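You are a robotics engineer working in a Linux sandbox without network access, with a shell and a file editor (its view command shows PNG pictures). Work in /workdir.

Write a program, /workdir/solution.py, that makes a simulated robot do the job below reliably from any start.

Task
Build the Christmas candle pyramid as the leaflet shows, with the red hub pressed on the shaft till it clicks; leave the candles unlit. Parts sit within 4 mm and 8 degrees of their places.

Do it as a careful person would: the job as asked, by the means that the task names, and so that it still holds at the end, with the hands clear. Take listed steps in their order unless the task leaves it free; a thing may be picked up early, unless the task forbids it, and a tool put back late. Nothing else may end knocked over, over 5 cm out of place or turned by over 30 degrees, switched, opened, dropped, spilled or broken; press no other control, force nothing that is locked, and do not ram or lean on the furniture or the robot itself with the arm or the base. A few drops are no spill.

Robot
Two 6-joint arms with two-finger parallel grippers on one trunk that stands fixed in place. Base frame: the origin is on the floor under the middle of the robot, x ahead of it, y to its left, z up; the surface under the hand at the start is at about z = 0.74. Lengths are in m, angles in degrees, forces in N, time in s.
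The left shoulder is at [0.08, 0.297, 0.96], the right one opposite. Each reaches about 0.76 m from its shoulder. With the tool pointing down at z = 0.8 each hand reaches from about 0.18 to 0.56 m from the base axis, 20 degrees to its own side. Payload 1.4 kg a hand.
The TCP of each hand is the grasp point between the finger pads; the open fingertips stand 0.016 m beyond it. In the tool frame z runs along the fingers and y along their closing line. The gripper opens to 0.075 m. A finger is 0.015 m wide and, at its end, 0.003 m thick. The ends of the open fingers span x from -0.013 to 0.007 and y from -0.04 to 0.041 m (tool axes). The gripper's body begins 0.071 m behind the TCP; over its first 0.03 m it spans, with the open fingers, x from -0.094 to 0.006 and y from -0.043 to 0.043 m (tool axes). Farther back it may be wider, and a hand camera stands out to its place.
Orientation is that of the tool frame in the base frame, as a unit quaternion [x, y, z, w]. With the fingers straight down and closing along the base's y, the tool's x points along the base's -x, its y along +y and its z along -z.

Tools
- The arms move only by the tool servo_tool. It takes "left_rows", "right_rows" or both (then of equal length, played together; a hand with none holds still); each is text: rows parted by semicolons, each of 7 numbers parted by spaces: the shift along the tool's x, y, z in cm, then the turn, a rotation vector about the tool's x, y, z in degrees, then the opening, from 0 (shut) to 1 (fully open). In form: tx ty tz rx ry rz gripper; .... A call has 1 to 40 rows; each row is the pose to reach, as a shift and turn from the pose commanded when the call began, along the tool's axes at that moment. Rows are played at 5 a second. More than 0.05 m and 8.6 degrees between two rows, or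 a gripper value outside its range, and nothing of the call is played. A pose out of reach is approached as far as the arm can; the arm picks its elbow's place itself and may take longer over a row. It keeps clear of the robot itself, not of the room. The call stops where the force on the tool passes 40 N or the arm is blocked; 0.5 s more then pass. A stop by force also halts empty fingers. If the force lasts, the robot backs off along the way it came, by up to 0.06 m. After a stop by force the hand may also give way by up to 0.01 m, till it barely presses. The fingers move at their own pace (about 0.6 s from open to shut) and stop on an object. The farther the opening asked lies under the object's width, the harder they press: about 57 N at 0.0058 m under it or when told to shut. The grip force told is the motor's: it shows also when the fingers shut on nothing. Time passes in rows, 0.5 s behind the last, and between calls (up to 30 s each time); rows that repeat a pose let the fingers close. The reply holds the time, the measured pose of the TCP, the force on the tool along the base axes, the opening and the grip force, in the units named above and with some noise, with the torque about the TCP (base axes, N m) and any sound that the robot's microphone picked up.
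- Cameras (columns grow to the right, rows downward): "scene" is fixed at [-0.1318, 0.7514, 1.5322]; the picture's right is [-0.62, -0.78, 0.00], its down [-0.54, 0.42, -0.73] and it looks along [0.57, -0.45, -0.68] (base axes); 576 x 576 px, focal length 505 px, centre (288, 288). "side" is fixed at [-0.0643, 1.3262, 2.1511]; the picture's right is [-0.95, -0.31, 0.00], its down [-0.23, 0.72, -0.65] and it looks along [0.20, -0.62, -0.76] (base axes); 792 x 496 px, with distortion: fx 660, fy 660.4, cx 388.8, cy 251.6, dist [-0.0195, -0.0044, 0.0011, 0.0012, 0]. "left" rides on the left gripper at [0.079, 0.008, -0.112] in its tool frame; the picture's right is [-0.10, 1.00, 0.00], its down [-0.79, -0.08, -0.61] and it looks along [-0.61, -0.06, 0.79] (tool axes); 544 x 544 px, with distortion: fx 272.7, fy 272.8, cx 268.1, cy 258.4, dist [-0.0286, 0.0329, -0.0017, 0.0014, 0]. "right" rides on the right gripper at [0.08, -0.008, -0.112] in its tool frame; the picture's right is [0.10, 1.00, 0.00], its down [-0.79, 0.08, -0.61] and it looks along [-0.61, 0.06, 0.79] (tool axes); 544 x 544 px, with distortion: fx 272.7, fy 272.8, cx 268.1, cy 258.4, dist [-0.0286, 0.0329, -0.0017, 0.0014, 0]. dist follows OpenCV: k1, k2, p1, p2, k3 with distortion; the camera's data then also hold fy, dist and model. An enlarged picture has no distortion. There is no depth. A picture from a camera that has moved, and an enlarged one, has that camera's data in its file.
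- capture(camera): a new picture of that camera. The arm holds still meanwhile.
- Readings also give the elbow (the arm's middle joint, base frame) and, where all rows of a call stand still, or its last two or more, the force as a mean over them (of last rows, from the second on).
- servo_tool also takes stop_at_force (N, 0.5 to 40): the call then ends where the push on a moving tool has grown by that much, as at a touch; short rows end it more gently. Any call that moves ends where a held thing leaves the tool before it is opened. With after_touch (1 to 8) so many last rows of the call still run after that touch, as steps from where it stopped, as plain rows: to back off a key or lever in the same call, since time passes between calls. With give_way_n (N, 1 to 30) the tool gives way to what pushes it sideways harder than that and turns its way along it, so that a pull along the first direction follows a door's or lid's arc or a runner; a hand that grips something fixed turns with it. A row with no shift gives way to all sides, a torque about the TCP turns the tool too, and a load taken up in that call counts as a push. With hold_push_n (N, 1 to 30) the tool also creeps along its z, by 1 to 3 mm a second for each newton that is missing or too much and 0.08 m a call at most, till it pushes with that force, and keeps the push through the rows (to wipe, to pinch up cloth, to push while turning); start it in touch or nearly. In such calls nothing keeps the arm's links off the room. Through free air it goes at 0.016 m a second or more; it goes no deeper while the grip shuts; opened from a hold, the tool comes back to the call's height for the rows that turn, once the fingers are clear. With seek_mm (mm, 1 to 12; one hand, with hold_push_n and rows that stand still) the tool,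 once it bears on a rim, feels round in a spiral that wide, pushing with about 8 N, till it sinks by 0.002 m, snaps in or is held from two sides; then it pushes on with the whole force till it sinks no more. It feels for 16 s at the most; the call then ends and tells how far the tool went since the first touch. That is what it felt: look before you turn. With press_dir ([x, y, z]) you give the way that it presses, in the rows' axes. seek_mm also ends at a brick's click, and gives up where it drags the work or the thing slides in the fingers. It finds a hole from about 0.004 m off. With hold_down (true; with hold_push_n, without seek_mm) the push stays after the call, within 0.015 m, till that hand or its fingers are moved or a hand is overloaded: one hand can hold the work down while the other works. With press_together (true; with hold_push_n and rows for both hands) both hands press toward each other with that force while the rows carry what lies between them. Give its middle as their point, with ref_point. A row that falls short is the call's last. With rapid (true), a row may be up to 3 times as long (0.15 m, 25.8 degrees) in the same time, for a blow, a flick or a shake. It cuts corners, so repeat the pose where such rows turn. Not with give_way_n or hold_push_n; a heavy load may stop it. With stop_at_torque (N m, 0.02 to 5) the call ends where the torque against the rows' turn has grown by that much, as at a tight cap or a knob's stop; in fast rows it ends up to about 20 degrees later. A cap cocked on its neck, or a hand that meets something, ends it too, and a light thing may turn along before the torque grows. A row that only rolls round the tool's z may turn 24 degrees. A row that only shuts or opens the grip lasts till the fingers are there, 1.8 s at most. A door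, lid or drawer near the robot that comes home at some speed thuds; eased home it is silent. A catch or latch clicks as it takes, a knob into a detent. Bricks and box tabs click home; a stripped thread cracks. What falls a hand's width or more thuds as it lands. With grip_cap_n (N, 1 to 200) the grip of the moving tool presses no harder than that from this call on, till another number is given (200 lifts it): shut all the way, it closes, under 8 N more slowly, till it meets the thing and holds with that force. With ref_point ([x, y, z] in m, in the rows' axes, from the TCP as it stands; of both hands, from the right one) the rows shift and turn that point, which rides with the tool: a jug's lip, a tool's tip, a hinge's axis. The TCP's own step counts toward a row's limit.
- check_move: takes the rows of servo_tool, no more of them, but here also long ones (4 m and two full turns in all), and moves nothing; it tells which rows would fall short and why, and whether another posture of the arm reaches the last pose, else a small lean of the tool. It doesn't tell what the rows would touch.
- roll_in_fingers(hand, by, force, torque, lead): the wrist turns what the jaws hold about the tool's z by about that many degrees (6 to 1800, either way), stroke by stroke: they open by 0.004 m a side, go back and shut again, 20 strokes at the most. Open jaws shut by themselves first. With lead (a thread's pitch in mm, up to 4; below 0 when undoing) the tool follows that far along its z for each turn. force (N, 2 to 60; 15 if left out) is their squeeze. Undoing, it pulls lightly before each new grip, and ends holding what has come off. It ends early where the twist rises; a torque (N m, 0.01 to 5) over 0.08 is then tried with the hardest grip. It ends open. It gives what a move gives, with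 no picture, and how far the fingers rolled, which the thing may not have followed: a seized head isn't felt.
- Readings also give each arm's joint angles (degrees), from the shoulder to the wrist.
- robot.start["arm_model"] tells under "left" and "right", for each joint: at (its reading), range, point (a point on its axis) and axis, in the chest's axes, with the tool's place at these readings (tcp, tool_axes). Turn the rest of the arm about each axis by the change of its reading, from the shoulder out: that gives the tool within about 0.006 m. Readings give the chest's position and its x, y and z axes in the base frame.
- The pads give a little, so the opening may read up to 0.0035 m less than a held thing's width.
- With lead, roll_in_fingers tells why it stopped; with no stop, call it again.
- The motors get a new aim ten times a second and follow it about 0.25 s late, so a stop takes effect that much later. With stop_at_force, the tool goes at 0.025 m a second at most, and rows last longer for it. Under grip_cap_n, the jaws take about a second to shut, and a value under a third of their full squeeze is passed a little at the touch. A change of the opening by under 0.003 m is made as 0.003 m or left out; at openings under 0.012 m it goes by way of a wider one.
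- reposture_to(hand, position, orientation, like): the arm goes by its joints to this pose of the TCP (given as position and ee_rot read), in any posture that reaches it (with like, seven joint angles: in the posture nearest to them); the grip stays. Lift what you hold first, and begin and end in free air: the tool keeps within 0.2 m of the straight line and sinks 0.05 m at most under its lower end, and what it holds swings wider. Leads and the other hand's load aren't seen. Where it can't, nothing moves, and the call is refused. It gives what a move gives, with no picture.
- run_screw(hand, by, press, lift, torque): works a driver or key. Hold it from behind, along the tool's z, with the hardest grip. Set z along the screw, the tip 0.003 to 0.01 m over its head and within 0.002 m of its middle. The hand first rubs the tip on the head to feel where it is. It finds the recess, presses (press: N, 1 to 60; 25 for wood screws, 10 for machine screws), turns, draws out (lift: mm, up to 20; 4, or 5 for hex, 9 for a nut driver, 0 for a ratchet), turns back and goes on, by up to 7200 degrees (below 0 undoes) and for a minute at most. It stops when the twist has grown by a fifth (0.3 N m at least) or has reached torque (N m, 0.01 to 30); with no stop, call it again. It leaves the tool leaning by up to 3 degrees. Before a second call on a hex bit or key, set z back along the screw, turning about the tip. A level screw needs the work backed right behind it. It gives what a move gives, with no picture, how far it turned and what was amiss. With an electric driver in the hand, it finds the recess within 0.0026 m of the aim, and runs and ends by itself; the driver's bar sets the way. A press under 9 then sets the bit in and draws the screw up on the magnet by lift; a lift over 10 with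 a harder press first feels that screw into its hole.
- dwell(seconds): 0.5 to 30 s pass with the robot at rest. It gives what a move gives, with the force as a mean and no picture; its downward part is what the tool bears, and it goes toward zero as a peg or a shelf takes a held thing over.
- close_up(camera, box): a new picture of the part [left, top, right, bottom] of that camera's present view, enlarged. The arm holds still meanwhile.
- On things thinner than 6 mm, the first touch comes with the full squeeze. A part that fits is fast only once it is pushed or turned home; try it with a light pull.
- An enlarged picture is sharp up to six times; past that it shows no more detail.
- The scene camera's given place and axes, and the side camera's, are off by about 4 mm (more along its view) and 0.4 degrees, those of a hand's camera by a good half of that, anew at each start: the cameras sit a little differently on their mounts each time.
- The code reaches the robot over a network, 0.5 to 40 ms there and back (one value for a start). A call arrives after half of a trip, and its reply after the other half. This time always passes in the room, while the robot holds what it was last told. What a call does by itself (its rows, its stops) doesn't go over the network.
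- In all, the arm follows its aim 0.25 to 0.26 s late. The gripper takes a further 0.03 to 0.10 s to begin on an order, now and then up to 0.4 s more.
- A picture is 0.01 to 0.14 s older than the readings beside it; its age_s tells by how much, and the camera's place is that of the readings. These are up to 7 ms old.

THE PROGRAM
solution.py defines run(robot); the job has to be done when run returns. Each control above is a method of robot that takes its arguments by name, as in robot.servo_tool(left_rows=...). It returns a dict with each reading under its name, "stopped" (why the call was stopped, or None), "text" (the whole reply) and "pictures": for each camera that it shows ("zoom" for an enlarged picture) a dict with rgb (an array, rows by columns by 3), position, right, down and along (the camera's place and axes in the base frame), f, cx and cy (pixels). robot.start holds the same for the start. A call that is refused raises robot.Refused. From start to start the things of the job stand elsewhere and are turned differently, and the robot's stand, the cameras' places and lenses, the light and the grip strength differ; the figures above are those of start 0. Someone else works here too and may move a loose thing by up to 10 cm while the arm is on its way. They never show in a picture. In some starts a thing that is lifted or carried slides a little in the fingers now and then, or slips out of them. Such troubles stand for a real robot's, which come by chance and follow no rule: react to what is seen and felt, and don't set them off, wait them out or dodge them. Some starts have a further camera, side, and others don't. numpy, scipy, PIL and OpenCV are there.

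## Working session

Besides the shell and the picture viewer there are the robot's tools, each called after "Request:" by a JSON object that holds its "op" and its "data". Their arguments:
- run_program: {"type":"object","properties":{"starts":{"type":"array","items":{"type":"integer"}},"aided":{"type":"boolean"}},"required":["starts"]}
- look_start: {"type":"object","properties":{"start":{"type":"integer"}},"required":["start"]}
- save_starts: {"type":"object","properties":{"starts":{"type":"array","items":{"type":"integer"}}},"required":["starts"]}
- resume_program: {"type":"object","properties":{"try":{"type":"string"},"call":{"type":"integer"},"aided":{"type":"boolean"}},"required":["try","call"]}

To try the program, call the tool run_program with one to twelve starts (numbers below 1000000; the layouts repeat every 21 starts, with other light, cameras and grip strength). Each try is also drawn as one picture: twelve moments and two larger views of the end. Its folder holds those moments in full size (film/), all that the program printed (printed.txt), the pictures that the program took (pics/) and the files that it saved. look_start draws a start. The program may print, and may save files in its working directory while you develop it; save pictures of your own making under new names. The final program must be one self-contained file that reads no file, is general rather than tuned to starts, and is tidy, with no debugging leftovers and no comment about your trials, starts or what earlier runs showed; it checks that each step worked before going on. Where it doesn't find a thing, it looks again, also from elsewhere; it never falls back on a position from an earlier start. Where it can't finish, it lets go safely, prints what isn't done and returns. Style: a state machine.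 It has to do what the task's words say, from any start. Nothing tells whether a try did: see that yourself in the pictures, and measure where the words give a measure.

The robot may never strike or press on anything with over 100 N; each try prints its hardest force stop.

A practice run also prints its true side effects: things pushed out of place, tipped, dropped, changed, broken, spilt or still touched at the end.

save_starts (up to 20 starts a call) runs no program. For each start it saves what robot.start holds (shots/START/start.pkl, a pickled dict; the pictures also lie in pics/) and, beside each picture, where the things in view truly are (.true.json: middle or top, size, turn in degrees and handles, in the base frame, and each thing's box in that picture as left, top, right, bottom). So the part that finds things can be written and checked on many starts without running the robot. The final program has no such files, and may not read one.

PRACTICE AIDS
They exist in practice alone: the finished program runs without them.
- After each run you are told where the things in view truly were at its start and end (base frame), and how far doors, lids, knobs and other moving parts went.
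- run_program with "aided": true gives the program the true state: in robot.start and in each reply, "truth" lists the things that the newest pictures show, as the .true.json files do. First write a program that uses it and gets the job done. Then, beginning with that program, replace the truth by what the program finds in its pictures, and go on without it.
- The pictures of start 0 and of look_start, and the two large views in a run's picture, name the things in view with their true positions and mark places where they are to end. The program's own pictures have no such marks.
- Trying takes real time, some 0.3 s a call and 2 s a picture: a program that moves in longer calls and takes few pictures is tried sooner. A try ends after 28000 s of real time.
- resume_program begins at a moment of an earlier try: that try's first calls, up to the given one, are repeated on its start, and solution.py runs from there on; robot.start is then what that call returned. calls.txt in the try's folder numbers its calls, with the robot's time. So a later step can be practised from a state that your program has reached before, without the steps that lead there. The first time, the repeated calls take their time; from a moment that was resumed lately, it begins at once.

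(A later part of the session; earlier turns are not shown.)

Request:
{"op": "run_program", "data": {"starts": [154,155,156,157,159,160,162,163,166,167,149,150]}}

```text
start 154: the program ran to its end; ended at 1088 s after 1009 calls; force stops 0; side effects: none; picture: runs/041_start154/film.png
truly, at the start (base frame, m): eight-sided pyramid base middle [0.563, 0.164, 0.758], turned 90.0 degrees; white turntable middle [0.555, -0.163, 0.84], turned -92.0 degrees; wooden snowman middle [0.409, 0.263, 0.778], turned -7.0 degrees; wooden fir tree middle [0.349, 0.394, 0.782], turned -85.0 degrees; wooden fir tree middle [0.404, 0.088, 0.782], turned 141.0 degrees; turned pillar middle [0.428, 0.022, 0.819], turned -92.0 degrees; turned pillar middle [0.427, -0.024, 0.819], turned -92.0 degrees; turned pillar middle [0.425, -0.07, 0.819], turned -92.0 degrees; turned pillar middle [0.424, -0.116, 0.819], turned -92.0 degrees; top cross middle [0.559, -0.036, 0.761], turned -92.0 degrees; fan paddle middle [0.402, 0.494, 0.772], turned -134.0 degrees; fan paddle middle [0.44, 0.404, 0.771], turned -92.0 degrees; fan paddle middle [0.356, 0.327, 0.764], turned -107.0 degrees; fan paddle middle [0.579, 0.475, 0.771], turned -92.0 degrees; fan paddle middle [0.576, 0.4, 0.771], turned -92.0 degrees; fan paddle middle [0.574, 0.325, 0.771], turned -92.0 degrees
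truly, at the end (base frame, m): eight-sided pyramid base middle [0.532, 0.161, 0.758], turned 87.0 degrees; white turntable middle [0.532, 0.161, 0.845], turned -93.0 degrees; wooden snowman middle [0.497, 0.163, 0.801], turned -90.0 degrees; wooden fir tree middle [0.551, 0.191, 0.805], turned -32.0 degrees; wooden fir tree middle [0.548, 0.13, 0.804], turned -90.0 degrees; turned pillar middle [0.586, 0.211, 0.824], turned -80.0 degrees; turned pillar middle [0.582, 0.107, 0.824], turned -87.0 degrees; turned pillar middle [0.477, 0.112, 0.824], turned -79.0 degrees; turned pillar middle [0.483, 0.216, 0.824], turned -57.0 degrees; top cross middle [0.532, 0.161, 0.894], turned -93.0 degrees; fan paddle middle [0.471, 0.199, 0.94], turned 58.0 degrees; fan paddle middle [0.595, 0.194, 0.94], turned -62.0 degrees; fan paddle middle [0.468, 0.128, 0.94], turned 118.0 degrees; fan paddle middle [0.535, 0.233, 0.94], turned -2.0 degrees; fan paddle middle [0.529, 0.089, 0.94], turned 178.0 degrees; fan paddle middle [0.593, 0.123, 0.94], turned -122.0 degrees
The pyramid is built.
seated 20 troubles 0 calls 1009

start 155: the program ran to its end; ended at 1271 s after 1143 calls; force stops 0; side effects: none; picture: runs/041_start155/film.png
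truly, at the start (base frame, m): eight-sided pyramid base middle [0.556, 0.038, 0.758], turned -90.0 degrees; white turntable middle [0.622, -0.301, 0.84], turned -90.0 degrees; wooden snowman middle [0.368, 0.128, 0.778], turned -153.0 degrees; wooden fir tree middle [0.352, 0.215, 0.773], turned 20.0 degrees; wooden fir tree middle [0.374, 0.04, 0.782], turned -69.0 degrees; turned pillar middle [0.489, -0.12, 0.819], turned -90.0 degrees; turned pillar middle [0.489, -0.166, 0.819], turned -90.0 degrees; turned pillar middle [0.489, -0.212, 0.819], turned -90.0 degrees; turned pillar middle [0.489, -0.258, 0.819], turned -90.0 degrees; top cross middle [0.622, -0.174, 0.761], turned -90.0 degrees; fan paddle middle [0.489, 0.338, 0.771], turned -90.0 degrees; fan paddle middle [0.353, 0.307, 0.752], turned -66.0 degrees; fan paddle middle [0.489, 0.188, 0.771], turned -90.0 degrees; fan paddle middle [0.662, 0.386, 0.754], turned 88.0 degrees; fan paddle middle [0.625, 0.263, 0.771], turned -90.0 degrees; fan paddle middle [0.625, 0.188, 0.771], turned -90.0 degrees
truly, at the end (base frame, m): eight-sided pyramid base middle [0.556, 0.036, 0.758], turned -93.0 degrees; white turntable middle [0.556, 0.035, 0.845], turned -93.0 degrees; wooden snowman middle [0.521, 0.037, 0.8], turned -91.0 degrees; wooden fir tree middle [0.576, 0.065, 0.804], turned -165.0 degrees; wooden fir tree middle [0.572, 0.004, 0.805], turned -54.0 degrees; turned pillar middle [0.61, 0.085, 0.824], turned -65.0 degrees; turned pillar middle [0.502, -0.014, 0.824], turned -78.0 degrees; turned pillar middle [0.606, -0.019, 0.824], turned -81.0 degrees; turned pillar middle [0.507, 0.09, 0.824], turned -75.0 degrees; top cross middle [0.556, 0.035, 0.894], turned -93.0 degrees; fan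 paddle middle [0.616, -0.005, 0.94], turned -124.0 degrees; fan paddle middle [0.551, -0.036, 0.94], turned 176.0 degrees; fan paddle middle [0.621, 0.067, 0.94], turned -64.0 degrees; fan paddle middle [0.492, 0.004, 0.94], turned 116.0 degrees; fan paddle middle [0.497, 0.076, 0.94], turned 56.0 degrees; fan paddle middle [0.562, 0.107, 0.94], turned -4.0 degrees
The pyramid is built.
seated 20 troubles 1 calls 1143

start 156: the program ran to its end; ended at 1152 s after 1057 calls; force stops 0; side effects: none; picture: runs/041_start156/film.png
truly, at the start (base frame, m): eight-sided pyramid base middle [0.52, 0.06, 0.758], turned -90.0 degrees; white turntable middle [0.565, -0.259, 0.84], turned -90.0 degrees; wooden snowman middle [0.325, 0.208, 0.778], turned -14.0 degrees; wooden fir tree middle [0.29, 0.139, 0.773], turned -115.0 degrees; wooden fir tree middle [0.314, -0.174, 0.782], turned -164.0 degrees; turned pillar middle [0.432, -0.078, 0.819], turned -90.0 degrees; turned pillar middle [0.432, -0.124, 0.819], turned -90.0 degrees; turned pillar middle [0.432, -0.17, 0.819], turned -90.0 degrees; turned pillar middle [0.432, -0.216, 0.819], turned -90.0 degrees; top cross middle [0.565, -0.132, 0.761], turned -90.0 degrees; fan paddle middle [0.349, 0.436, 0.756], turned -48.0 degrees; fan paddle middle [0.433, 0.305, 0.771], turned -90.0 degrees; fan paddle middle [0.433, 0.23, 0.771], turned -90.0 degrees; fan paddle middle [0.495, 0.384, 0.771], turned 118.0 degrees; fan paddle middle [0.569, 0.305, 0.771], turned -90.0 degrees; fan paddle middle [0.569, 0.23, 0.771], turned -90.0 degrees
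truly, at the end (base frame, m): eight-sided pyramid base middle [0.525, 0.049, 0.758], turned -94.0 degrees; white turntable middle [0.524, 0.049, 0.845], turned -94.0 degrees; wooden snowman middle [0.489, 0.051, 0.801], turned -96.0 degrees; wooden fir tree middle [0.544, 0.078, 0.805], turned -46.0 degrees; wooden fir tree middle [0.54, 0.018, 0.804], turned -158.0 degrees; turned pillar middle [0.581, 0.098, 0.824], turned -79.0 degrees; turned pillar middle [0.476, 0.105, 0.824], turned -67.0 degrees; turned pillar middle [0.469, 0.001, 0.824], turned -94.0 degrees; turned pillar middle [0.573, -0.006, 0.824], turned -81.0 degrees; top cross middle [0.525, 0.049, 0.894], turned -94.0 degrees; fan paddle middle [0.517, -0.023, 0.94], turned 174.0 degrees; fan paddle middle [0.467, 0.091, 0.94], turned 54.0 degrees; fan paddle middle [0.59, 0.078, 0.94], turned -66.0 degrees; fan paddle middle [0.459, 0.02, 0.94], turned 114.0 degrees; fan paddle middle [0.583, 0.007, 0.94], turned -126.0 degrees; fan paddle middle [0.532, 0.12, 0.94], turned -6.0 degrees
The pyramid is built.
seated 20 troubles 0 calls 1057

start 157: the program ran to its end; ended at 1652 s after 1394 calls; force stops 0; side effects: none; picture: runs/041_start157/film.png
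truly, at the start (base frame, m): eight-sided pyramid base middle [0.52, 0.06, 0.758], turned -90.0 degrees; white turntable middle [0.565, -0.259, 0.84], turned -90.0 degrees; wooden snowman middle [0.313, 0.107, 0.778], turned 145.0 degrees; wooden fir tree middle [0.427, 0.183, 0.761], turned -142.0 degrees; wooden fir tree middle [0.3, 0.057, 0.773], turned -11.0 degrees; turned pillar middle [0.432, -0.078, 0.819], turned -90.0 degrees; turned pillar middle [0.432, -0.124, 0.819], turned -90.0 degrees; turned pillar middle [0.432, -0.17, 0.819], turned -90.0 degrees; turned pillar middle [0.432, -0.216, 0.819], turned -90.0 degrees; top cross middle [0.565, -0.132, 0.761], turned -90.0 degrees; fan paddle middle [0.433, 0.38, 0.771], turned -90.0 degrees; fan paddle middle [0.433, 0.305, 0.771], turned -90.0 degrees; fan paddle middle [0.288, 0.325, 0.752], turned -58.0 degrees; fan paddle middle [0.605, 0.386, 0.756], turned 47.0 degrees; fan paddle middle [0.616, 0.233, 0.756], turned 175.0 degrees; fan paddle middle [0.497, 0.204, 0.762], turned -89.0 degrees
truly, at the end (base frame, m): eight-sided pyramid base middle [0.522, 0.053, 0.758], turned -91.0 degrees; white turntable middle [0.523, 0.054, 0.845], turned -87.0 degrees; wooden snowman middle [0.487, 0.052, 0.801], turned -85.0 degrees; wooden fir tree middle [0.539, 0.085, 0.804], turned 59.0 degrees; wooden fir tree middle [0.541, 0.024, 0.804], turned -54.0 degrees; turned pillar middle [0.575, 0.104, 0.824], turned -36.0 degrees; turned pillar middle [0.469, 0.003, 0.824], turned -52.0 degrees; turned pillar middle [0.573, 0.0, 0.824], turned -68.0 degrees; turned pillar middle [0.472, 0.107, 0.824], turned -55.0 degrees; top cross middle [0.522, 0.053, 0.894], turned -91.0 degrees; fan paddle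 middle [0.584, 0.092, 0.939], turned -58.0 degrees; fan paddle middle [0.587, 0.02, 0.939], turned -118.0 degrees; fan paddle middle [0.462, 0.015, 0.94], turned 122.0 degrees; fan paddle middle [0.521, 0.125, 0.94], turned 2.0 degrees; fan paddle middle [0.46, 0.088, 0.94], turned 62.0 degrees; fan paddle middle [0.525, -0.018, 0.94], turned -178.0 degrees
The pyramid is built.
seated 20 troubles 4 calls 1394

start 159: the program ran to its end; ended at 1197 s after 1082 calls; force stops 1, the hardest at 40 N; side effects: none; picture: runs/041_start159/film.png
truly, at the start (base frame, m): eight-sided pyramid base middle [0.52, 0.16, 0.758], turned -90.0 degrees; white turntable middle [0.565, -0.159, 0.84], turned -90.0 degrees; wooden snowman middle [0.358, 0.216, 0.781], turned -90.0 degrees; wooden fir tree middle [0.292, 0.22, 0.773], turned 0.0 degrees; wooden fir tree middle [0.363, -0.082, 0.782], turned -168.0 degrees; turned pillar middle [0.432, 0.022, 0.819], turned -90.0 degrees; turned pillar middle [0.432, -0.024, 0.819], turned -90.0 degrees; turned pillar middle [0.432, -0.07, 0.819], turned -90.0 degrees; turned pillar middle [0.432, -0.116, 0.819], turned -90.0 degrees; top cross middle [0.565, -0.032, 0.761], turned -90.0 degrees; fan paddle middle [0.433, 0.48, 0.771], turned -90.0 degrees; fan paddle middle [0.466, 0.383, 0.756], turned -164.0 degrees; fan paddle middle [0.298, 0.334, 0.756], turned 9.0 degrees; fan paddle middle [0.588, 0.497, 0.766], turned 109.0 degrees; fan paddle middle [0.569, 0.405, 0.771], turned -90.0 degrees; fan paddle middle [0.569, 0.33, 0.771], turned -90.0 degrees
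truly, at the end (base frame, m): eight-sided pyramid base middle [0.522, 0.156, 0.758], turned -94.0 degrees; white turntable middle [0.521, 0.156, 0.845], turned -93.0 degrees; wooden snowman middle [0.486, 0.158, 0.801], turned -89.0 degrees; wooden fir tree middle [0.54, 0.185, 0.804], turned 155.0 degrees; wooden fir tree middle [0.537, 0.125, 0.804], turned 177.0 degrees; turned pillar middle [0.466, 0.109, 0.824], turned -90.0 degrees; turned pillar middle [0.578, 0.204, 0.824], turned -79.0 degrees; turned pillar middle [0.474, 0.213, 0.824], turned -49.0 degrees; turned pillar middle [0.57, 0.1, 0.824], turned -52.0 degrees; top cross middle [0.522, 0.157, 0.894], turned -94.0 degrees; fan paddle middle [0.519, 0.085, 0.94], turned 178.0 degrees; fan paddle middle [0.525, 0.228, 0.94], turned -2.0 degrees; fan paddle middle [0.458, 0.123, 0.94], turned 118.0 degrees; fan paddle middle [0.461, 0.194, 0.94], turned 58.0 degrees; fan paddle middle [0.585, 0.19, 0.939], turned -62.0 degrees; fan paddle middle [0.583, 0.118, 0.94], turned -122.0 degrees
The pyramid is built.
seated 20 troubles 2 calls 1082

start 160: the program ran to its end; ended at 1276 s after 1097 calls; force stops 0; side effects: none; picture: runs/041_start160/film.png
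truly, at the start (base frame, m): eight-sided pyramid base middle [0.571, 0.108, 0.758], turned -88.0 degrees; white turntable middle [0.629, -0.209, 0.84], turned -88.0 degrees; wooden snowman middle [0.407, 0.158, 0.781], turned -88.0 degrees; wooden fir tree middle [0.351, 0.414, 0.782], turned 114.0 degrees; wooden fir tree middle [0.368, 0.017, 0.782], turned 108.0 degrees; turned pillar middle [0.488, -0.033, 0.819], turned -88.0 degrees; turned pillar middle [0.49, -0.079, 0.819], turned -88.0 degrees; turned pillar middle [0.492, -0.125, 0.819], turned -88.0 degrees; turned pillar middle [0.494, -0.171, 0.819], turned -88.0 degrees; top cross middle [0.623, -0.082, 0.761], turned -88.0 degrees; fan paddle middle [0.407, 0.507, 0.756], turned -25.0 degrees; fan paddle middle [0.474, 0.349, 0.771], turned -88.0 degrees; fan paddle middle [0.338, 0.285, 0.752], turned -65.0 degrees; fan paddle middle [0.607, 0.43, 0.771], turned -88.0 degrees; fan paddle middle [0.642, 0.355, 0.762], turned -98.0 degrees; fan paddle middle [0.538, 0.258, 0.761], turned 40.0 degrees
truly, at the end (base frame, m): eight-sided pyramid base middle [0.57, 0.1, 0.758], turned -87.0 degrees; white turntable middle [0.57, 0.1, 0.845], turned -85.0 degrees; wooden snowman middle [0.536, 0.096, 0.8], turned -84.0 degrees; wooden fir tree middle [0.591, 0.071, 0.804], turned -9.0 degrees; wooden fir tree middle [0.585, 0.132, 0.804], turned -49.0 degrees; turned pillar middle [0.619, 0.155, 0.824], turned -60.0 degrees; turned pillar middle [0.625, 0.051, 0.824], turned 60.0 degrees; turned pillar middle [0.521, 0.044, 0.824], turned -78.0 degrees; turned pillar middle [0.515, 0.149, 0.824], turned -77.0 degrees; top cross middle [0.57, 0.099, 0.894], turned -87.0 degrees; fan paddle middle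 [0.563, 0.171, 0.94], turned 5.0 degrees; fan paddle middle [0.577, 0.028, 0.94], turned -175.0 degrees; fan paddle middle [0.505, 0.13, 0.94], turned 65.0 degrees; fan paddle middle [0.511, 0.058, 0.94], turned 125.0 degrees; fan paddle middle [0.635, 0.069, 0.94], turned -115.0 degrees; fan paddle middle [0.629, 0.141, 0.94], turned -55.0 degrees
The pyramid is built.
seated 20 troubles 0 calls 1097

start 162: the program ran to its end; ended at 1144 s after 1031 calls; force stops 0; side effects: none; picture: runs/041_start162/film.png
truly, at the start (base frame, m): eight-sided pyramid base middle [0.52, 0.11, 0.758], turned -90.0 degrees; white turntable middle [0.565, -0.209, 0.84], turned -90.0 degrees; wooden snowman middle [0.294, 0.174, 0.769], turned -13.0 degrees; wooden fir tree middle [0.295, 0.273, 0.773], turned 71.0 degrees; wooden fir tree middle [0.288, 0.105, 0.752], turned -132.0 degrees; turned pillar middle [0.432, -0.028, 0.819], turned -90.0 degrees; turned pillar middle [0.432, -0.074, 0.819], turned -90.0 degrees; turned pillar middle [0.432, -0.12, 0.819], turned -90.0 degrees; turned pillar middle [0.432, -0.166, 0.819], turned -90.0 degrees; top cross middle [0.565, -0.082, 0.761], turned -90.0 degrees; fan paddle middle [0.36, 0.464, 0.765], turned 48.0 degrees; fan paddle middle [0.433, 0.355, 0.771], turned -90.0 degrees; fan paddle middle [0.433, 0.28, 0.771], turned -90.0 degrees; fan paddle middle [0.569, 0.43, 0.771], turned -90.0 degrees; fan paddle middle [0.569, 0.355, 0.771], turned -90.0 degrees; fan paddle middle [0.589, 0.285, 0.767], turned -71.0 degrees
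truly, at the end (base frame, m): eight-sided pyramid base middle [0.522, 0.1, 0.758], turned -93.0 degrees; white turntable middle [0.522, 0.1, 0.845], turned -95.0 degrees; wooden snowman middle [0.488, 0.103, 0.801], turned -95.0 degrees; wooden fir tree middle [0.542, 0.129, 0.804], turned -168.0 degrees; wooden fir tree middle [0.538, 0.069, 0.805], turned -86.0 degrees; turned pillar middle [0.572, 0.045, 0.824], turned -75.0 degrees; turned pillar middle [0.577, 0.149, 0.824], turned -74.0 degrees; turned pillar middle [0.473, 0.155, 0.824], turned -49.0 degrees; turned pillar middle [0.468, 0.051, 0.824], turned -74.0 degrees; top cross middle [0.522, 0.099, 0.894], turned -93.0 degrees; fan paddle middle [0.464, 0.141, 0.94], turned 55.0 degrees; fan paddle middle [0.581, 0.059, 0.94], turned -125.0 degrees; fan paddle middle [0.589, 0.128, 0.941], turned -68.0 degrees; fan paddle middle [0.529, 0.172, 0.94], turned -5.0 degrees; fan paddle middle [0.517, 0.029, 0.94], turned 175.0 degrees; fan paddle middle [0.458, 0.07, 0.94], turned 115.0 degrees
The pyramid is built.
seated 20 troubles 0 calls 1031

start 163: the program ran to its end; ended at 1426 s after 1174 calls; force stops 0; side effects: none; picture: runs/041_start163/film.png
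truly, at the start (base frame, m): eight-sided pyramid base middle [0.57, 0.01, 0.758], turned -90.0 degrees; white turntable middle [0.615, -0.309, 0.84], turned -90.0 degrees; wooden snowman middle [0.651, 0.195, 0.778], turned -158.0 degrees; wooden fir tree middle [0.446, 0.129, 0.764], turned 114.0 degrees; wooden fir tree middle [0.408, 0.01, 0.785], turned -90.0 degrees; turned pillar middle [0.482, -0.128, 0.819], turned -90.0 degrees; turned pillar middle [0.482, -0.174, 0.819], turned -90.0 degrees; turned pillar middle [0.482, -0.22, 0.819], turned -90.0 degrees; turned pillar middle [0.482, -0.266, 0.819], turned -90.0 degrees; top cross middle [0.615, -0.182, 0.761], turned -90.0 degrees; fan paddle middle [0.468, 0.344, 0.771], turned 56.0 degrees; fan paddle middle [0.483, 0.255, 0.771], turned -90.0 degrees; fan paddle middle [0.548, 0.169, 0.767], turned -93.0 degrees; fan paddle middle [0.619, 0.33, 0.771], turned -90.0 degrees; fan paddle middle [0.619, 0.255, 0.771], turned -90.0 degrees; fan paddle middle [0.348, 0.228, 0.751], turned -156.0 degrees
truly, at the end (base frame, m): eight-sided pyramid base middle [0.574, 0.009, 0.758], turned -91.0 degrees; white turntable middle [0.575, 0.009, 0.845], turned -89.0 degrees; wooden snowman middle [0.539, 0.008, 0.801], turned -92.0 degrees; wooden fir tree middle [0.591, 0.04, 0.805], turned -136.0 degrees; wooden fir tree middle [0.592, -0.021, 0.804], turned 69.0 degrees; turned pillar middle [0.625, -0.044, 0.824], turned -82.0 degrees; turned pillar middle [0.628, 0.06, 0.824], turned -76.0 degrees; turned pillar middle [0.521, -0.042, 0.824], turned -76.0 degrees; turned pillar middle [0.523, 0.062, 0.824], turned -44.0 degrees; top cross middle [0.575, 0.009, 0.894], turned -91.0 degrees; fan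 paddle middle [0.636, 0.046, 0.94], turned -58.0 degrees; fan paddle middle [0.577, -0.063, 0.939], turned -178.0 degrees; fan paddle middle [0.514, -0.03, 0.94], turned 122.0 degrees; fan paddle middle [0.638, -0.026, 0.939], turned -118.0 degrees; fan paddle middle [0.512, 0.042, 0.94], turned 62.0 degrees; fan paddle middle [0.573, 0.08, 0.94], turned 2.0 degrees
The pyramid is built.
seated 20 troubles 0 calls 1174

start 166: the program ran to its end; ended at 1405 s after 1179 calls; force stops 0; side effects: none; picture: runs/041_start166/film.png
truly, at the start (base frame, m): eight-sided pyramid base middle [0.601, 0.089, 0.758], turned -3.0 degrees; white turntable middle [0.609, -0.259, 0.84], turned -91.0 degrees; wooden snowman middle [0.465, 0.171, 0.778], turned -7.0 degrees; wooden fir tree middle [0.377, 0.302, 0.782], turned 102.0 degrees; wooden fir tree middle [0.439, 0.053, 0.782], turned 125.0 degrees; turned pillar middle [0.48, -0.076, 0.819], turned -91.0 degrees; turned pillar middle [0.479, -0.122, 0.819], turned -91.0 degrees; turned pillar middle [0.478, -0.168, 0.819], turned -91.0 degrees; turned pillar middle [0.477, -0.214, 0.819], turned -91.0 degrees; top cross middle [0.612, -0.132, 0.761], turned -91.0 degrees; fan paddle middle [0.441, 0.396, 0.772], turned -125.0 degrees; fan paddle middle [0.486, 0.307, 0.771], turned -91.0 degrees; fan paddle middle [0.485, 0.232, 0.771], turned -91.0 degrees; fan paddle middle [0.657, 0.4, 0.755], turned -91.0 degrees; fan paddle middle [0.623, 0.267, 0.771], turned -150.0 degrees; fan paddle middle [0.353, 0.135, 0.751], turned -174.0 degrees
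truly, at the end (base frame, m): eight-sided pyramid base middle [0.571, 0.091, 0.758], turned 1.0 degrees; white turntable middle [0.571, 0.091, 0.845], turned -88.0 degrees; wooden snowman middle [0.537, 0.09, 0.801], turned -86.0 degrees; wooden fir tree middle [0.587, 0.123, 0.804], turned -131.0 degrees; wooden fir tree middle [0.59, 0.062, 0.804], turned 102.0 degrees; turned pillar middle [0.622, 0.144, 0.824], turned -74.0 degrees; turned pillar middle [0.52, 0.038, 0.824], turned -79.0 degrees; turned pillar middle [0.518, 0.142, 0.824], turned -70.0 degrees; turned pillar middle [0.624, 0.04, 0.824], turned -79.0 degrees; top cross middle [0.571, 0.091, 0.894], turned 1.0 degrees; fan paddle middle [0.568, 0.163, 0.94], turned 3.0 degrees; fan paddle middle [0.576, 0.02, 0.94], turned -177.0 degrees; fan paddle middle [0.636, 0.059, 0.94], turned -117.0 degrees; fan paddle middle [0.507, 0.124, 0.94], turned 63.0 degrees; fan paddle middle [0.631, 0.131, 0.94], turned -57.0 degrees; fan paddle middle [0.512, 0.052, 0.94], turned 123.0 degrees
The pyramid is built.
seated 20 troubles 1 calls 1179

start 167: the program ran to its end; ended at 1344 s after 1235 calls; force stops 0; side effects: none; picture: runs/041_start167/film.png
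truly, at the start (base frame, m): eight-sided pyramid base middle [0.573, 0.155, 0.758], turned -91.0 degrees; white turntable middle [0.612, -0.164, 0.84], turned -91.0 degrees; wooden snowman middle [0.462, 0.282, 0.761], turned -77.0 degrees; wooden fir tree middle [0.377, 0.285, 0.782], turned -80.0 degrees; wooden fir tree middle [0.372, 0.069, 0.782], turned -95.0 degrees; turned pillar middle [0.482, 0.019, 0.819], turned -91.0 degrees; turned pillar middle [0.482, -0.027, 0.819], turned -91.0 degrees; turned pillar middle [0.481, -0.073, 0.819], turned -91.0 degrees; turned pillar middle [0.48, -0.119, 0.819], turned -91.0 degrees; top cross middle [0.614, -0.037, 0.761], turned -91.0 degrees; fan paddle middle [0.491, 0.477, 0.771], turned -91.0 degrees; fan paddle middle [0.489, 0.402, 0.771], turned -91.0 degrees; fan paddle middle [0.488, 0.327, 0.771], turned -91.0 degrees; fan paddle middle [0.627, 0.474, 0.771], turned -91.0 degrees; fan paddle middle [0.37, 0.449, 0.753], turned 151.0 degrees; fan paddle middle [0.624, 0.324, 0.771], turned -91.0 degrees
truly, at the end (base frame, m): eight-sided pyramid base middle [0.568, 0.158, 0.758], turned -89.0 degrees; white turntable middle [0.568, 0.158, 0.845], turned -86.0 degrees; wooden snowman middle [0.533, 0.156, 0.8], turned -89.0 degrees; wooden fir tree middle [0.584, 0.19, 0.805], turned -108.0 degrees; wooden fir tree middle [0.587, 0.129, 0.804], turned -86.0 degrees; turned pillar middle [0.62, 0.21, 0.824], turned -71.0 degrees; turned pillar middle [0.517, 0.105, 0.824], turned -66.0 degrees; turned pillar middle [0.621, 0.106, 0.824], turned -57.0 degrees; turned pillar middle [0.515, 0.209, 0.824], turned -55.0 degrees; top cross middle [0.568, 0.158, 0.894], turned -90.0 degrees; fan paddle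 middle [0.508, 0.118, 0.94], turned 123.0 degrees; fan paddle middle [0.572, 0.086, 0.939], turned -177.0 degrees; fan paddle middle [0.564, 0.229, 0.94], turned 3.0 degrees; fan paddle middle [0.628, 0.197, 0.94], turned -57.0 degrees; fan paddle middle [0.504, 0.19, 0.94], turned 63.0 degrees; fan paddle middle [0.632, 0.125, 0.94], turned -117.0 degrees
The pyramid is built.
seated 20 troubles 1 calls 1235

start 149: the program ran to its end; ended at 1271 s after 1110 calls; force stops 0; side effects: none; picture: runs/041_start149/film.png
truly, at the start (base frame, m): eight-sided pyramid base middle [0.526, 0.065, 0.758], turned -89.0 degrees; white turntable middle [0.579, -0.253, 0.84], turned -89.0 degrees; wooden snowman middle [0.289, 0.277, 0.769], turned -111.0 degrees; wooden fir tree middle [0.362, 0.116, 0.785], turned -22.0 degrees; wooden fir tree middle [0.326, 0.004, 0.782], turned -3.0 degrees; turned pillar middle [0.441, -0.076, 0.819], turned -89.0 degrees; turned pillar middle [0.442, -0.122, 0.819], turned -89.0 degrees; turned pillar middle [0.444, -0.168, 0.819], turned -89.0 degrees; turned pillar middle [0.445, -0.214, 0.819], turned -89.0 degrees; top cross middle [0.576, -0.126, 0.761], turned -89.0 degrees; fan paddle middle [0.384, 0.391, 0.771], turned -48.0 degrees; fan paddle middle [0.432, 0.307, 0.771], turned -89.0 degrees; fan paddle middle [0.434, 0.232, 0.771], turned -89.0 degrees; fan paddle middle [0.566, 0.386, 0.771], turned -89.0 degrees; fan paddle middle [0.568, 0.311, 0.771], turned -89.0 degrees; fan paddle middle [0.57, 0.236, 0.771], turned -89.0 degrees
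truly, at the end (base frame, m): eight-sided pyramid base middle [0.531, 0.063, 0.758], turned -90.0 degrees; white turntable middle [0.531, 0.062, 0.845], turned -91.0 degrees; wooden snowman middle [0.497, 0.063, 0.8], turned -91.0 degrees; wooden fir tree middle [0.55, 0.092, 0.805], turned 130.0 degrees; wooden fir tree middle [0.548, 0.032, 0.805], turned -23.0 degrees; turned pillar middle [0.583, 0.115, 0.824], turned -64.0 degrees; turned pillar middle [0.479, 0.114, 0.824], turned -67.0 degrees; turned pillar middle [0.584, 0.011, 0.824], turned -91.0 degrees; turned pillar middle [0.48, 0.011, 0.824], turned -63.0 degrees; top cross middle [0.532, 0.063, 0.894], turned -90.0 degrees; fan paddle middle [0.594, 0.096, 0.94], turned -62.0 degrees; fan paddle middle [0.529, -0.009, 0.94], turned 178.0 degrees; fan paddle middle [0.533, 0.134, 0.94], turned -2.0 degrees; fan paddle middle [0.468, 0.029, 0.94], turned 118.0 degrees; fan paddle middle [0.592, 0.024, 0.94], turned -122.0 degrees; fan paddle middle [0.47, 0.1, 0.94], turned 58.0 degrees
The pyramid is built.
seated 20 troubles 1 calls 1110

start 150: the program ran to its end; ended at 1341 s after 1183 calls; force stops 0; side effects: none; picture: runs/041_start150/film.png
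truly, at the start (base frame, m): eight-sided pyramid base middle [0.566, 0.217, 0.758], turned -90.0 degrees; white turntable middle [0.612, -0.101, 0.84], turned -90.0 degrees; wooden snowman middle [0.508, 0.438, 0.778], turned 148.0 degrees; wooden fir tree middle [0.37, 0.534, 0.782], turned -152.0 degrees; wooden fir tree middle [0.377, -0.04, 0.782], turned -35.0 degrees; turned pillar middle [0.479, 0.079, 0.819], turned -90.0 degrees; turned pillar middle [0.479, 0.033, 0.819], turned -90.0 degrees; turned pillar middle [0.479, -0.013, 0.819], turned -90.0 degrees; turned pillar middle [0.479, -0.059, 0.819], turned -90.0 degrees; top cross middle [0.612, 0.026, 0.761], turned -90.0 degrees; fan paddle middle [0.478, 0.537, 0.771], turned -90.0 degrees; fan paddle middle [0.351, 0.397, 0.751], turned -171.0 degrees; fan paddle middle [0.479, 0.387, 0.771], turned -90.0 degrees; fan paddle middle [0.614, 0.538, 0.771], turned -90.0 degrees; fan paddle middle [0.614, 0.463, 0.771], turned -90.0 degrees; fan paddle middle [0.615, 0.388, 0.771], turned -90.0 degrees
truly, at the end (base frame, m): eight-sided pyramid base middle [0.574, 0.221, 0.758], turned -91.0 degrees; white turntable middle [0.574, 0.221, 0.845], turned -94.0 degrees; wooden snowman middle [0.539, 0.223, 0.8], turned -94.0 degrees; wooden fir tree middle [0.593, 0.25, 0.805], turned 147.0 degrees; wooden fir tree middle [0.59, 0.19, 0.804], turned 100.0 degrees; turned pillar middle [0.624, 0.168, 0.824], turned -108.0 degrees; turned pillar middle [0.523, 0.275, 0.824], turned -66.0 degrees; turned pillar middle [0.627, 0.272, 0.824], turned -86.0 degrees; turned pillar middle [0.52, 0.17, 0.824], turned -72.0 degrees; top cross middle [0.574, 0.221, 0.894], turned -91.0 degrees; fan paddle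 middle [0.569, 0.149, 0.94], turned 176.0 degrees; fan paddle middle [0.633, 0.181, 0.94], turned -124.0 degrees; fan paddle middle [0.514, 0.261, 0.94], turned 56.0 degrees; fan paddle middle [0.509, 0.19, 0.94], turned 116.0 degrees; fan paddle middle [0.579, 0.293, 0.94], turned -4.0 degrees; fan paddle middle [0.638, 0.253, 0.94], turned -64.0 degrees
The pyramid is built.
seated 20 troubles 1 calls 1183
```

```bash
cd /workdir; mkdir -p dev/old/r041; cp src/* dev/old/r041/; for r in runs/041_*; do echo "# $r"; awk '/^== /{st=$2" "$4} /^   route/{rt=$2} /^!! /{print st, rt, substr($0,11,140)}' $r/dev.txt; done; grep -h regain runs/041_*/dev.txt; df -h /workdir | tail -1
```

```text
# runs/041_start149
take 643 hub  Lost('the hub is not where it was') 
# runs/041_start150
take 672 hub  Lost('the hub is not where it was') 
# runs/041_start154
# runs/041_start155
steer 1040 paddle  NoWay('out of reach') 
# runs/041_start156
# runs/041_start157
steer 484 candle  NoWay('out of reach') 
uncover 1039 paddle  NoRoute('no grip brings the paddle to its place') 
uncover 1046 paddle  NoRoute('no grip brings the paddle to its place') 
hand_over 1131 paddle  Short('the arm has fallen short') 
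# runs/041_start159
take 767 paddle  Stopped('stopped in row 1 (left hand): the force on the tool passed its limit at 40 N (the readings are from after the stop); the commanded
uncover 954 paddle  NoRoute('no grip brings the paddle to its place') 
# runs/041_start160
# runs/041_start162
# runs/041_start163
# runs/041_start166
take 978 paddle  Lost('the paddle is not where it was') 
# runs/041_start167
put 118 snowman  Blocked('it does not go in') 
   regain 0.93 [-0.02 -0.26  0.03 -0.46  0.67  0.21]
   regain 0.91 [-0.08  0.02  0.12 -0.13 -0.01 -0.03]
   regain 0.91 [-0.44  0.42  0.35 -1.05 -0.36  0.1 ]
   regain 0.95 [-0.19 -0.23  0.19 -0.12  1.77  0.26]
   regain 0.79 [-0.09  0.15  0.46  0.16  0.3   0.13]
/dev/vda        252G  8.6G   73G  11% /
```

View /workdir/runs/041_start162/film.png

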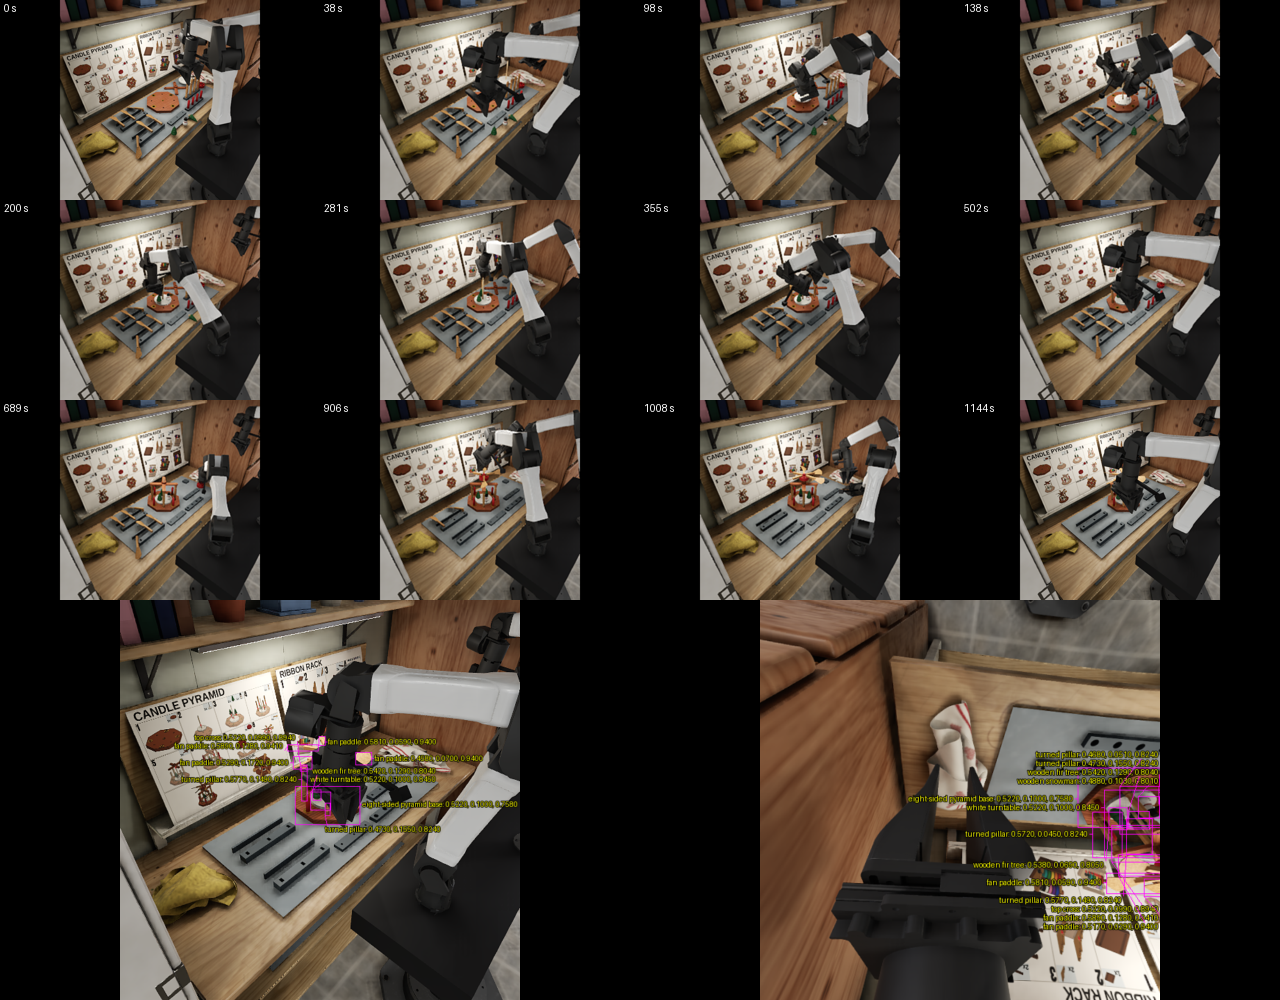

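```bash
cd /workdir; awk '/^== /{n=$4} n>=760 && n<=800' runs/041_start159/dev.txt | cut -c1-200 | head -60; echo; awk '/^== /{n=$4} n>=643 && n<=650' runs/041_start149/dev.txt | cut -c1-200 | head -20;  awk '/^== /{n=$4} n>=672 && n<=680' runs/041_start150/dev.txt | cut -c1-200 | head -20
```

```text
== verify call 767 cpu 128
== choose call 767 cpu 128
== plan call 767 cpu 128
   route paddle 4.9 [('left', 47, array([37., -0., 19.]))] turn 0 0.8s
== take call 767 cpu 128
     look 173 tray 0.97/489 | l  -2.1   1.7   0.3  -0.0   0.0   0.2 m10
       paddle    0.94/213   1.0   0.4   0.7   0.7  -0.7  -0.1 | sd   0.8   0.5   0.4   0.5   0.3   0.2
      hover [-0.3  -0.57 -0.82] droop [0. 0. 0.] warp [ 0.19 -0.49 -0.56]
     look 174 tray 0.99/378 | l   0.3  -2.0  -0.6  -0.2   0.0  -0.1 m7
       paddle    0.89/194   0.0   0.4   0.1  -0.0  -0.0   0.1 | sd   0.6   0.4   0.3   0.3   0.2   0.2
   grasp miss [0.59 1.97 0.56] [-6.14 -2.96  1.74]
      hover [-0.46 -0.07 -0.12] droop [-0.12 -0.23 -0.33] warp [ 0.21 -0.34 -0.32]
     look 175 tray 0.99/315 | l  -0.0  -0.2   0.1  -0.0  -0.0  -0.0 m1
       paddle    0.89/195   0.1  -0.0  -0.0  -0.0   0.0  -0.0 | sd   0.6   0.4   0.2   0.3   0.2   0.2
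   grasp miss [-0.01  0.02 -0.43] [-5.83 -1.66  1.64]
!! trouble Stopped('stopped in row 1 (left hand): the force on the tool passed its limit at 40 N (the readings are from after the stop); the commanded pose is now the measured one') 
== recover call 779 cpu 129
   settle left [-0.91 -1.94 -2.52 -0.16  0.48 -0.4 ] [-0.2   0.1  -0.9  -0.04  0.14  0.01] 0.6999999999999318 None
   settle right [0. 0. 0. 0. 0. 0.] [0. 0. 0. 0. 0. 0.] 0.7000000000000455 None
== survey call 786 cpu 129
   settle right [0. 0. 0. 0. 0. 0.] [0. 0. 0. 0. 0. 0.] 0.6999999999999318 None
     look 176 tray 0.86/663 | l   1.0  -1.0   0.9  -0.0   0.2   0.2 m4
     look 177 tray 0.69/757 | l  -3.2   0.6   1.2   0.2   0.2  -0.6 m18
     look 178 tray 0.85/800 | l  -2.3   1.5   0.1   0.1   0.3   0.3 m10
     look 179 tray 0.80/772 | l  -0.0  -0.1   0.4   0.0  -0.0  -0.0 m0
     look 180 tray 0.82/811 | l   0.4   0.1  -0.1   0.1  -0.1  -0.1 m1
     look 181 tray 0.76/707 | l   0.2   0.2   0.5   0.0  -0.1  -0.0 m1
     look 182 tray 0.75/732 | l   0.2   1.1   0.4   0.3  -0.3  -0.2 m8
   settle left [ 0.67  1.68  0.24  0.4  -0.13  0.29] [ 0.1   0.4  -0.1   0.1   0.12  0.12] 0.7000000000000455 None
     look 183 tray 0.67/791 | r   0.8  -0.4  -0.5  -0.1  -0.0   0.1 m1
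     look 184 tray 0.66/657 | r  -0.0   0.0  -0.3   0.1  -0.0  -0.3 m3
     look 185 tray 0.73/688 | r   0.6  -0.3  -0.0  -0.1  -0.1  -0.0 m1
     look 186 tray 0.87/355 | r   0.2  -0.7  -0.5  -0.2   0.1   0.0 m2
     look 187 tray 0.76/791 | r   0.1   0.1  -0.5  -0.1  -0.2  -0.1 m3
   confirm base 0.89/1041 [-0.29 -0.36  0.05  0.01 -0.04 -0.07]
   confirm paddle 0.96/435 [ 0.11 -0.01 -0.05 -0.24 -0.31 -0.2 ]
   confirm paddle 0.87/449 [-0.23 -0.18 -0.6  -1.15  2.28 -0.17]
   confirm paddle 0.95/234 [-0.36 -1.31 -0.86 -1.02  0.61 -1.7 ]
   confirm candle 0.86/118 [ 0.2   0.33 -0.16 -0.03 -0.01 -0.17]
   confirm candle 0.91/120 [ 0.08  0.47 -0.02  0.   -0.01  0.01]
   confirm candle 0.85/97 [-0.03  0.09  0.06 -0.01  0.   -0.04]
   confirm candle 0.94/72 [ 0.51 -0.57 -0.47 -0.   -0.   -0.01]
   confirm pillar 0.77/241 [ 0.32  0.23  0.37 -0.02  0.02 -0.07]
   confirm pillar 0.81/157 [ 0.69 -0.21  0.69 -0.01  0.01 -0.01]
   confirm pillar 0.78/114 [ 0.11 -0.39 -0.1   0.02  0.02 -0.08]
   confirm pillar 0.85/247 [ 0.06  0.37 -0.34  0.01 -0.01 -0.01]
   confirm cross 0.85/617 [ 0.83  0.46 -0.21  0.01  0.01 -0.02]
   rotor 0.83 [0.1, 0.4]
   confirm turntable 0.89/487 [-0.06  0.04 -0.18 -0.01  0.01  0.64]
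   confirm tree 0.81/269 [ 0.08 -0.36  0.03 -0.02 -0.    0.65]
   confirm tree 0.63/237 [-0.02  0.21 -0.22 -0.01  0.    0.44]
   confirm hub 0.91/243 [-0.04  0.11  0.08  0.03 -0.    0.4 ]
   confirm snowman 0.58/213 [ 0.39 -0.15  0.09 -0.    0.01  0.1 ]
   confirm paddle 0.87/181 [-1.33  0.62  0.42  0.05  1.98  0.83]
   confirm paddle 0.76/43 [-0.72  0.73  0.12 -0.15  1.16  0.28]
   confirm paddle 0.89/188 [-0.47 -0.63  0.33 -0.92 -0.41 -0.81]

== verify call 643 cpu 115
== choose call 643 cpu 115
== plan call 643 cpu 115
   route hub 12.1 [('left', 48, array([-2.,  1., 34.]))] turn 0 0.7s
== take call 643 cpu 116
     look 148 tray 0.89/208 | l  -1.1  -1.2   0.1  -0.2  -0.0  -0.1 m4
       hub       0.92/359   1.0  -0.6  -1.3  -0.1   0.3   0.0 | sd   0.7   0.8   0.4   0.4   0.4   1.0
      hover [-0.19  1.05 -3.45] droop [0. 0. 0.] warp [-0.76 -0.5   0.5 ]
      hover [-0.58  1.6  -2.22] droop [-0.08  0.42 -1.38] warp [-0.76 -0.5   0.5 ]
      hover [ 0.12 -0.75  3.08] droop [-0.31  1.06 -2.27] warp [-0.76 -0.5   0.5 ]
     look 149 tray 0.79/188 | l   0.7  -0.3   0.2  -0.1  -0.2   0.0 m2
       hub       0.84/346  -0.2  -0.0   0.0   0.1   0.0   0.0 | sd   0.5   0.6   0.2   0.3   0.3   0.9
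   grasp miss [-2.03 -0.86 -1.65] [-1.85  2.04 -0.33]
   width 24.9 16.0
!! trouble Lost('the hub is not where it was') 
== verify call 672 cpu 131
== choose call 672 cpu 131
== plan call 672 cpu 131
   route hub 12.4 [('left', 36, array([ 0.,  1., 35.]))] turn 0 0.4s
== take call 672 cpu 132
     look 159 tray 0.95/189 | l   0.3   0.8   1.3  -0.1  -0.1  -0.2 m6
       hub       0.95/348  -0.6   0.2  -0.4  -0.1   0.1  -0.1 | sd   0.4   0.7   0.5   0.5   0.5   0.8
      hover [-2.13 -1.13 -1.31] droop [0. 0. 0.] warp [-1.55  1.19 -0.41]
      hover [-1.2   0.11  0.06] droop [-0.85 -0.45 -0.53] warp [-1.55  1.19 -0.41]
     look 160 tray 0.89/184 | l   3.3   1.3  -1.1  -0.0   0.0   0.0 m28
       hub       0.89/339  -0.2   0.5   0.3   0.2   0.0   0.0 | sd   0.3   0.6   0.3   0.3   0.4   0.7
   grasp miss [ 1.18 -4.34 -1.87] [ 6.21 -5.09  0.32]
      hover [ 0.03 -0.34  2.32] droop [-1.33 -0.41 -0.5 ] warp [-1.44  1.09  0.07]
     look 161 tray 0.91/187 | l   0.1  -0.3  -0.2  -0.1   0.0  -0.1 m2
       hub       0.90/339   0.4   0.1  -0.0   0.0   0.1   0.0 | sd   0.3   0.5   0.2   0.3   0.3   0.7
   grasp miss [-1.46  0.94 -2.21] [ 7.91 -5.08  0.73]
   width 24.9 16.0
!! trouble Lost('the hub is not where it was') 
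```

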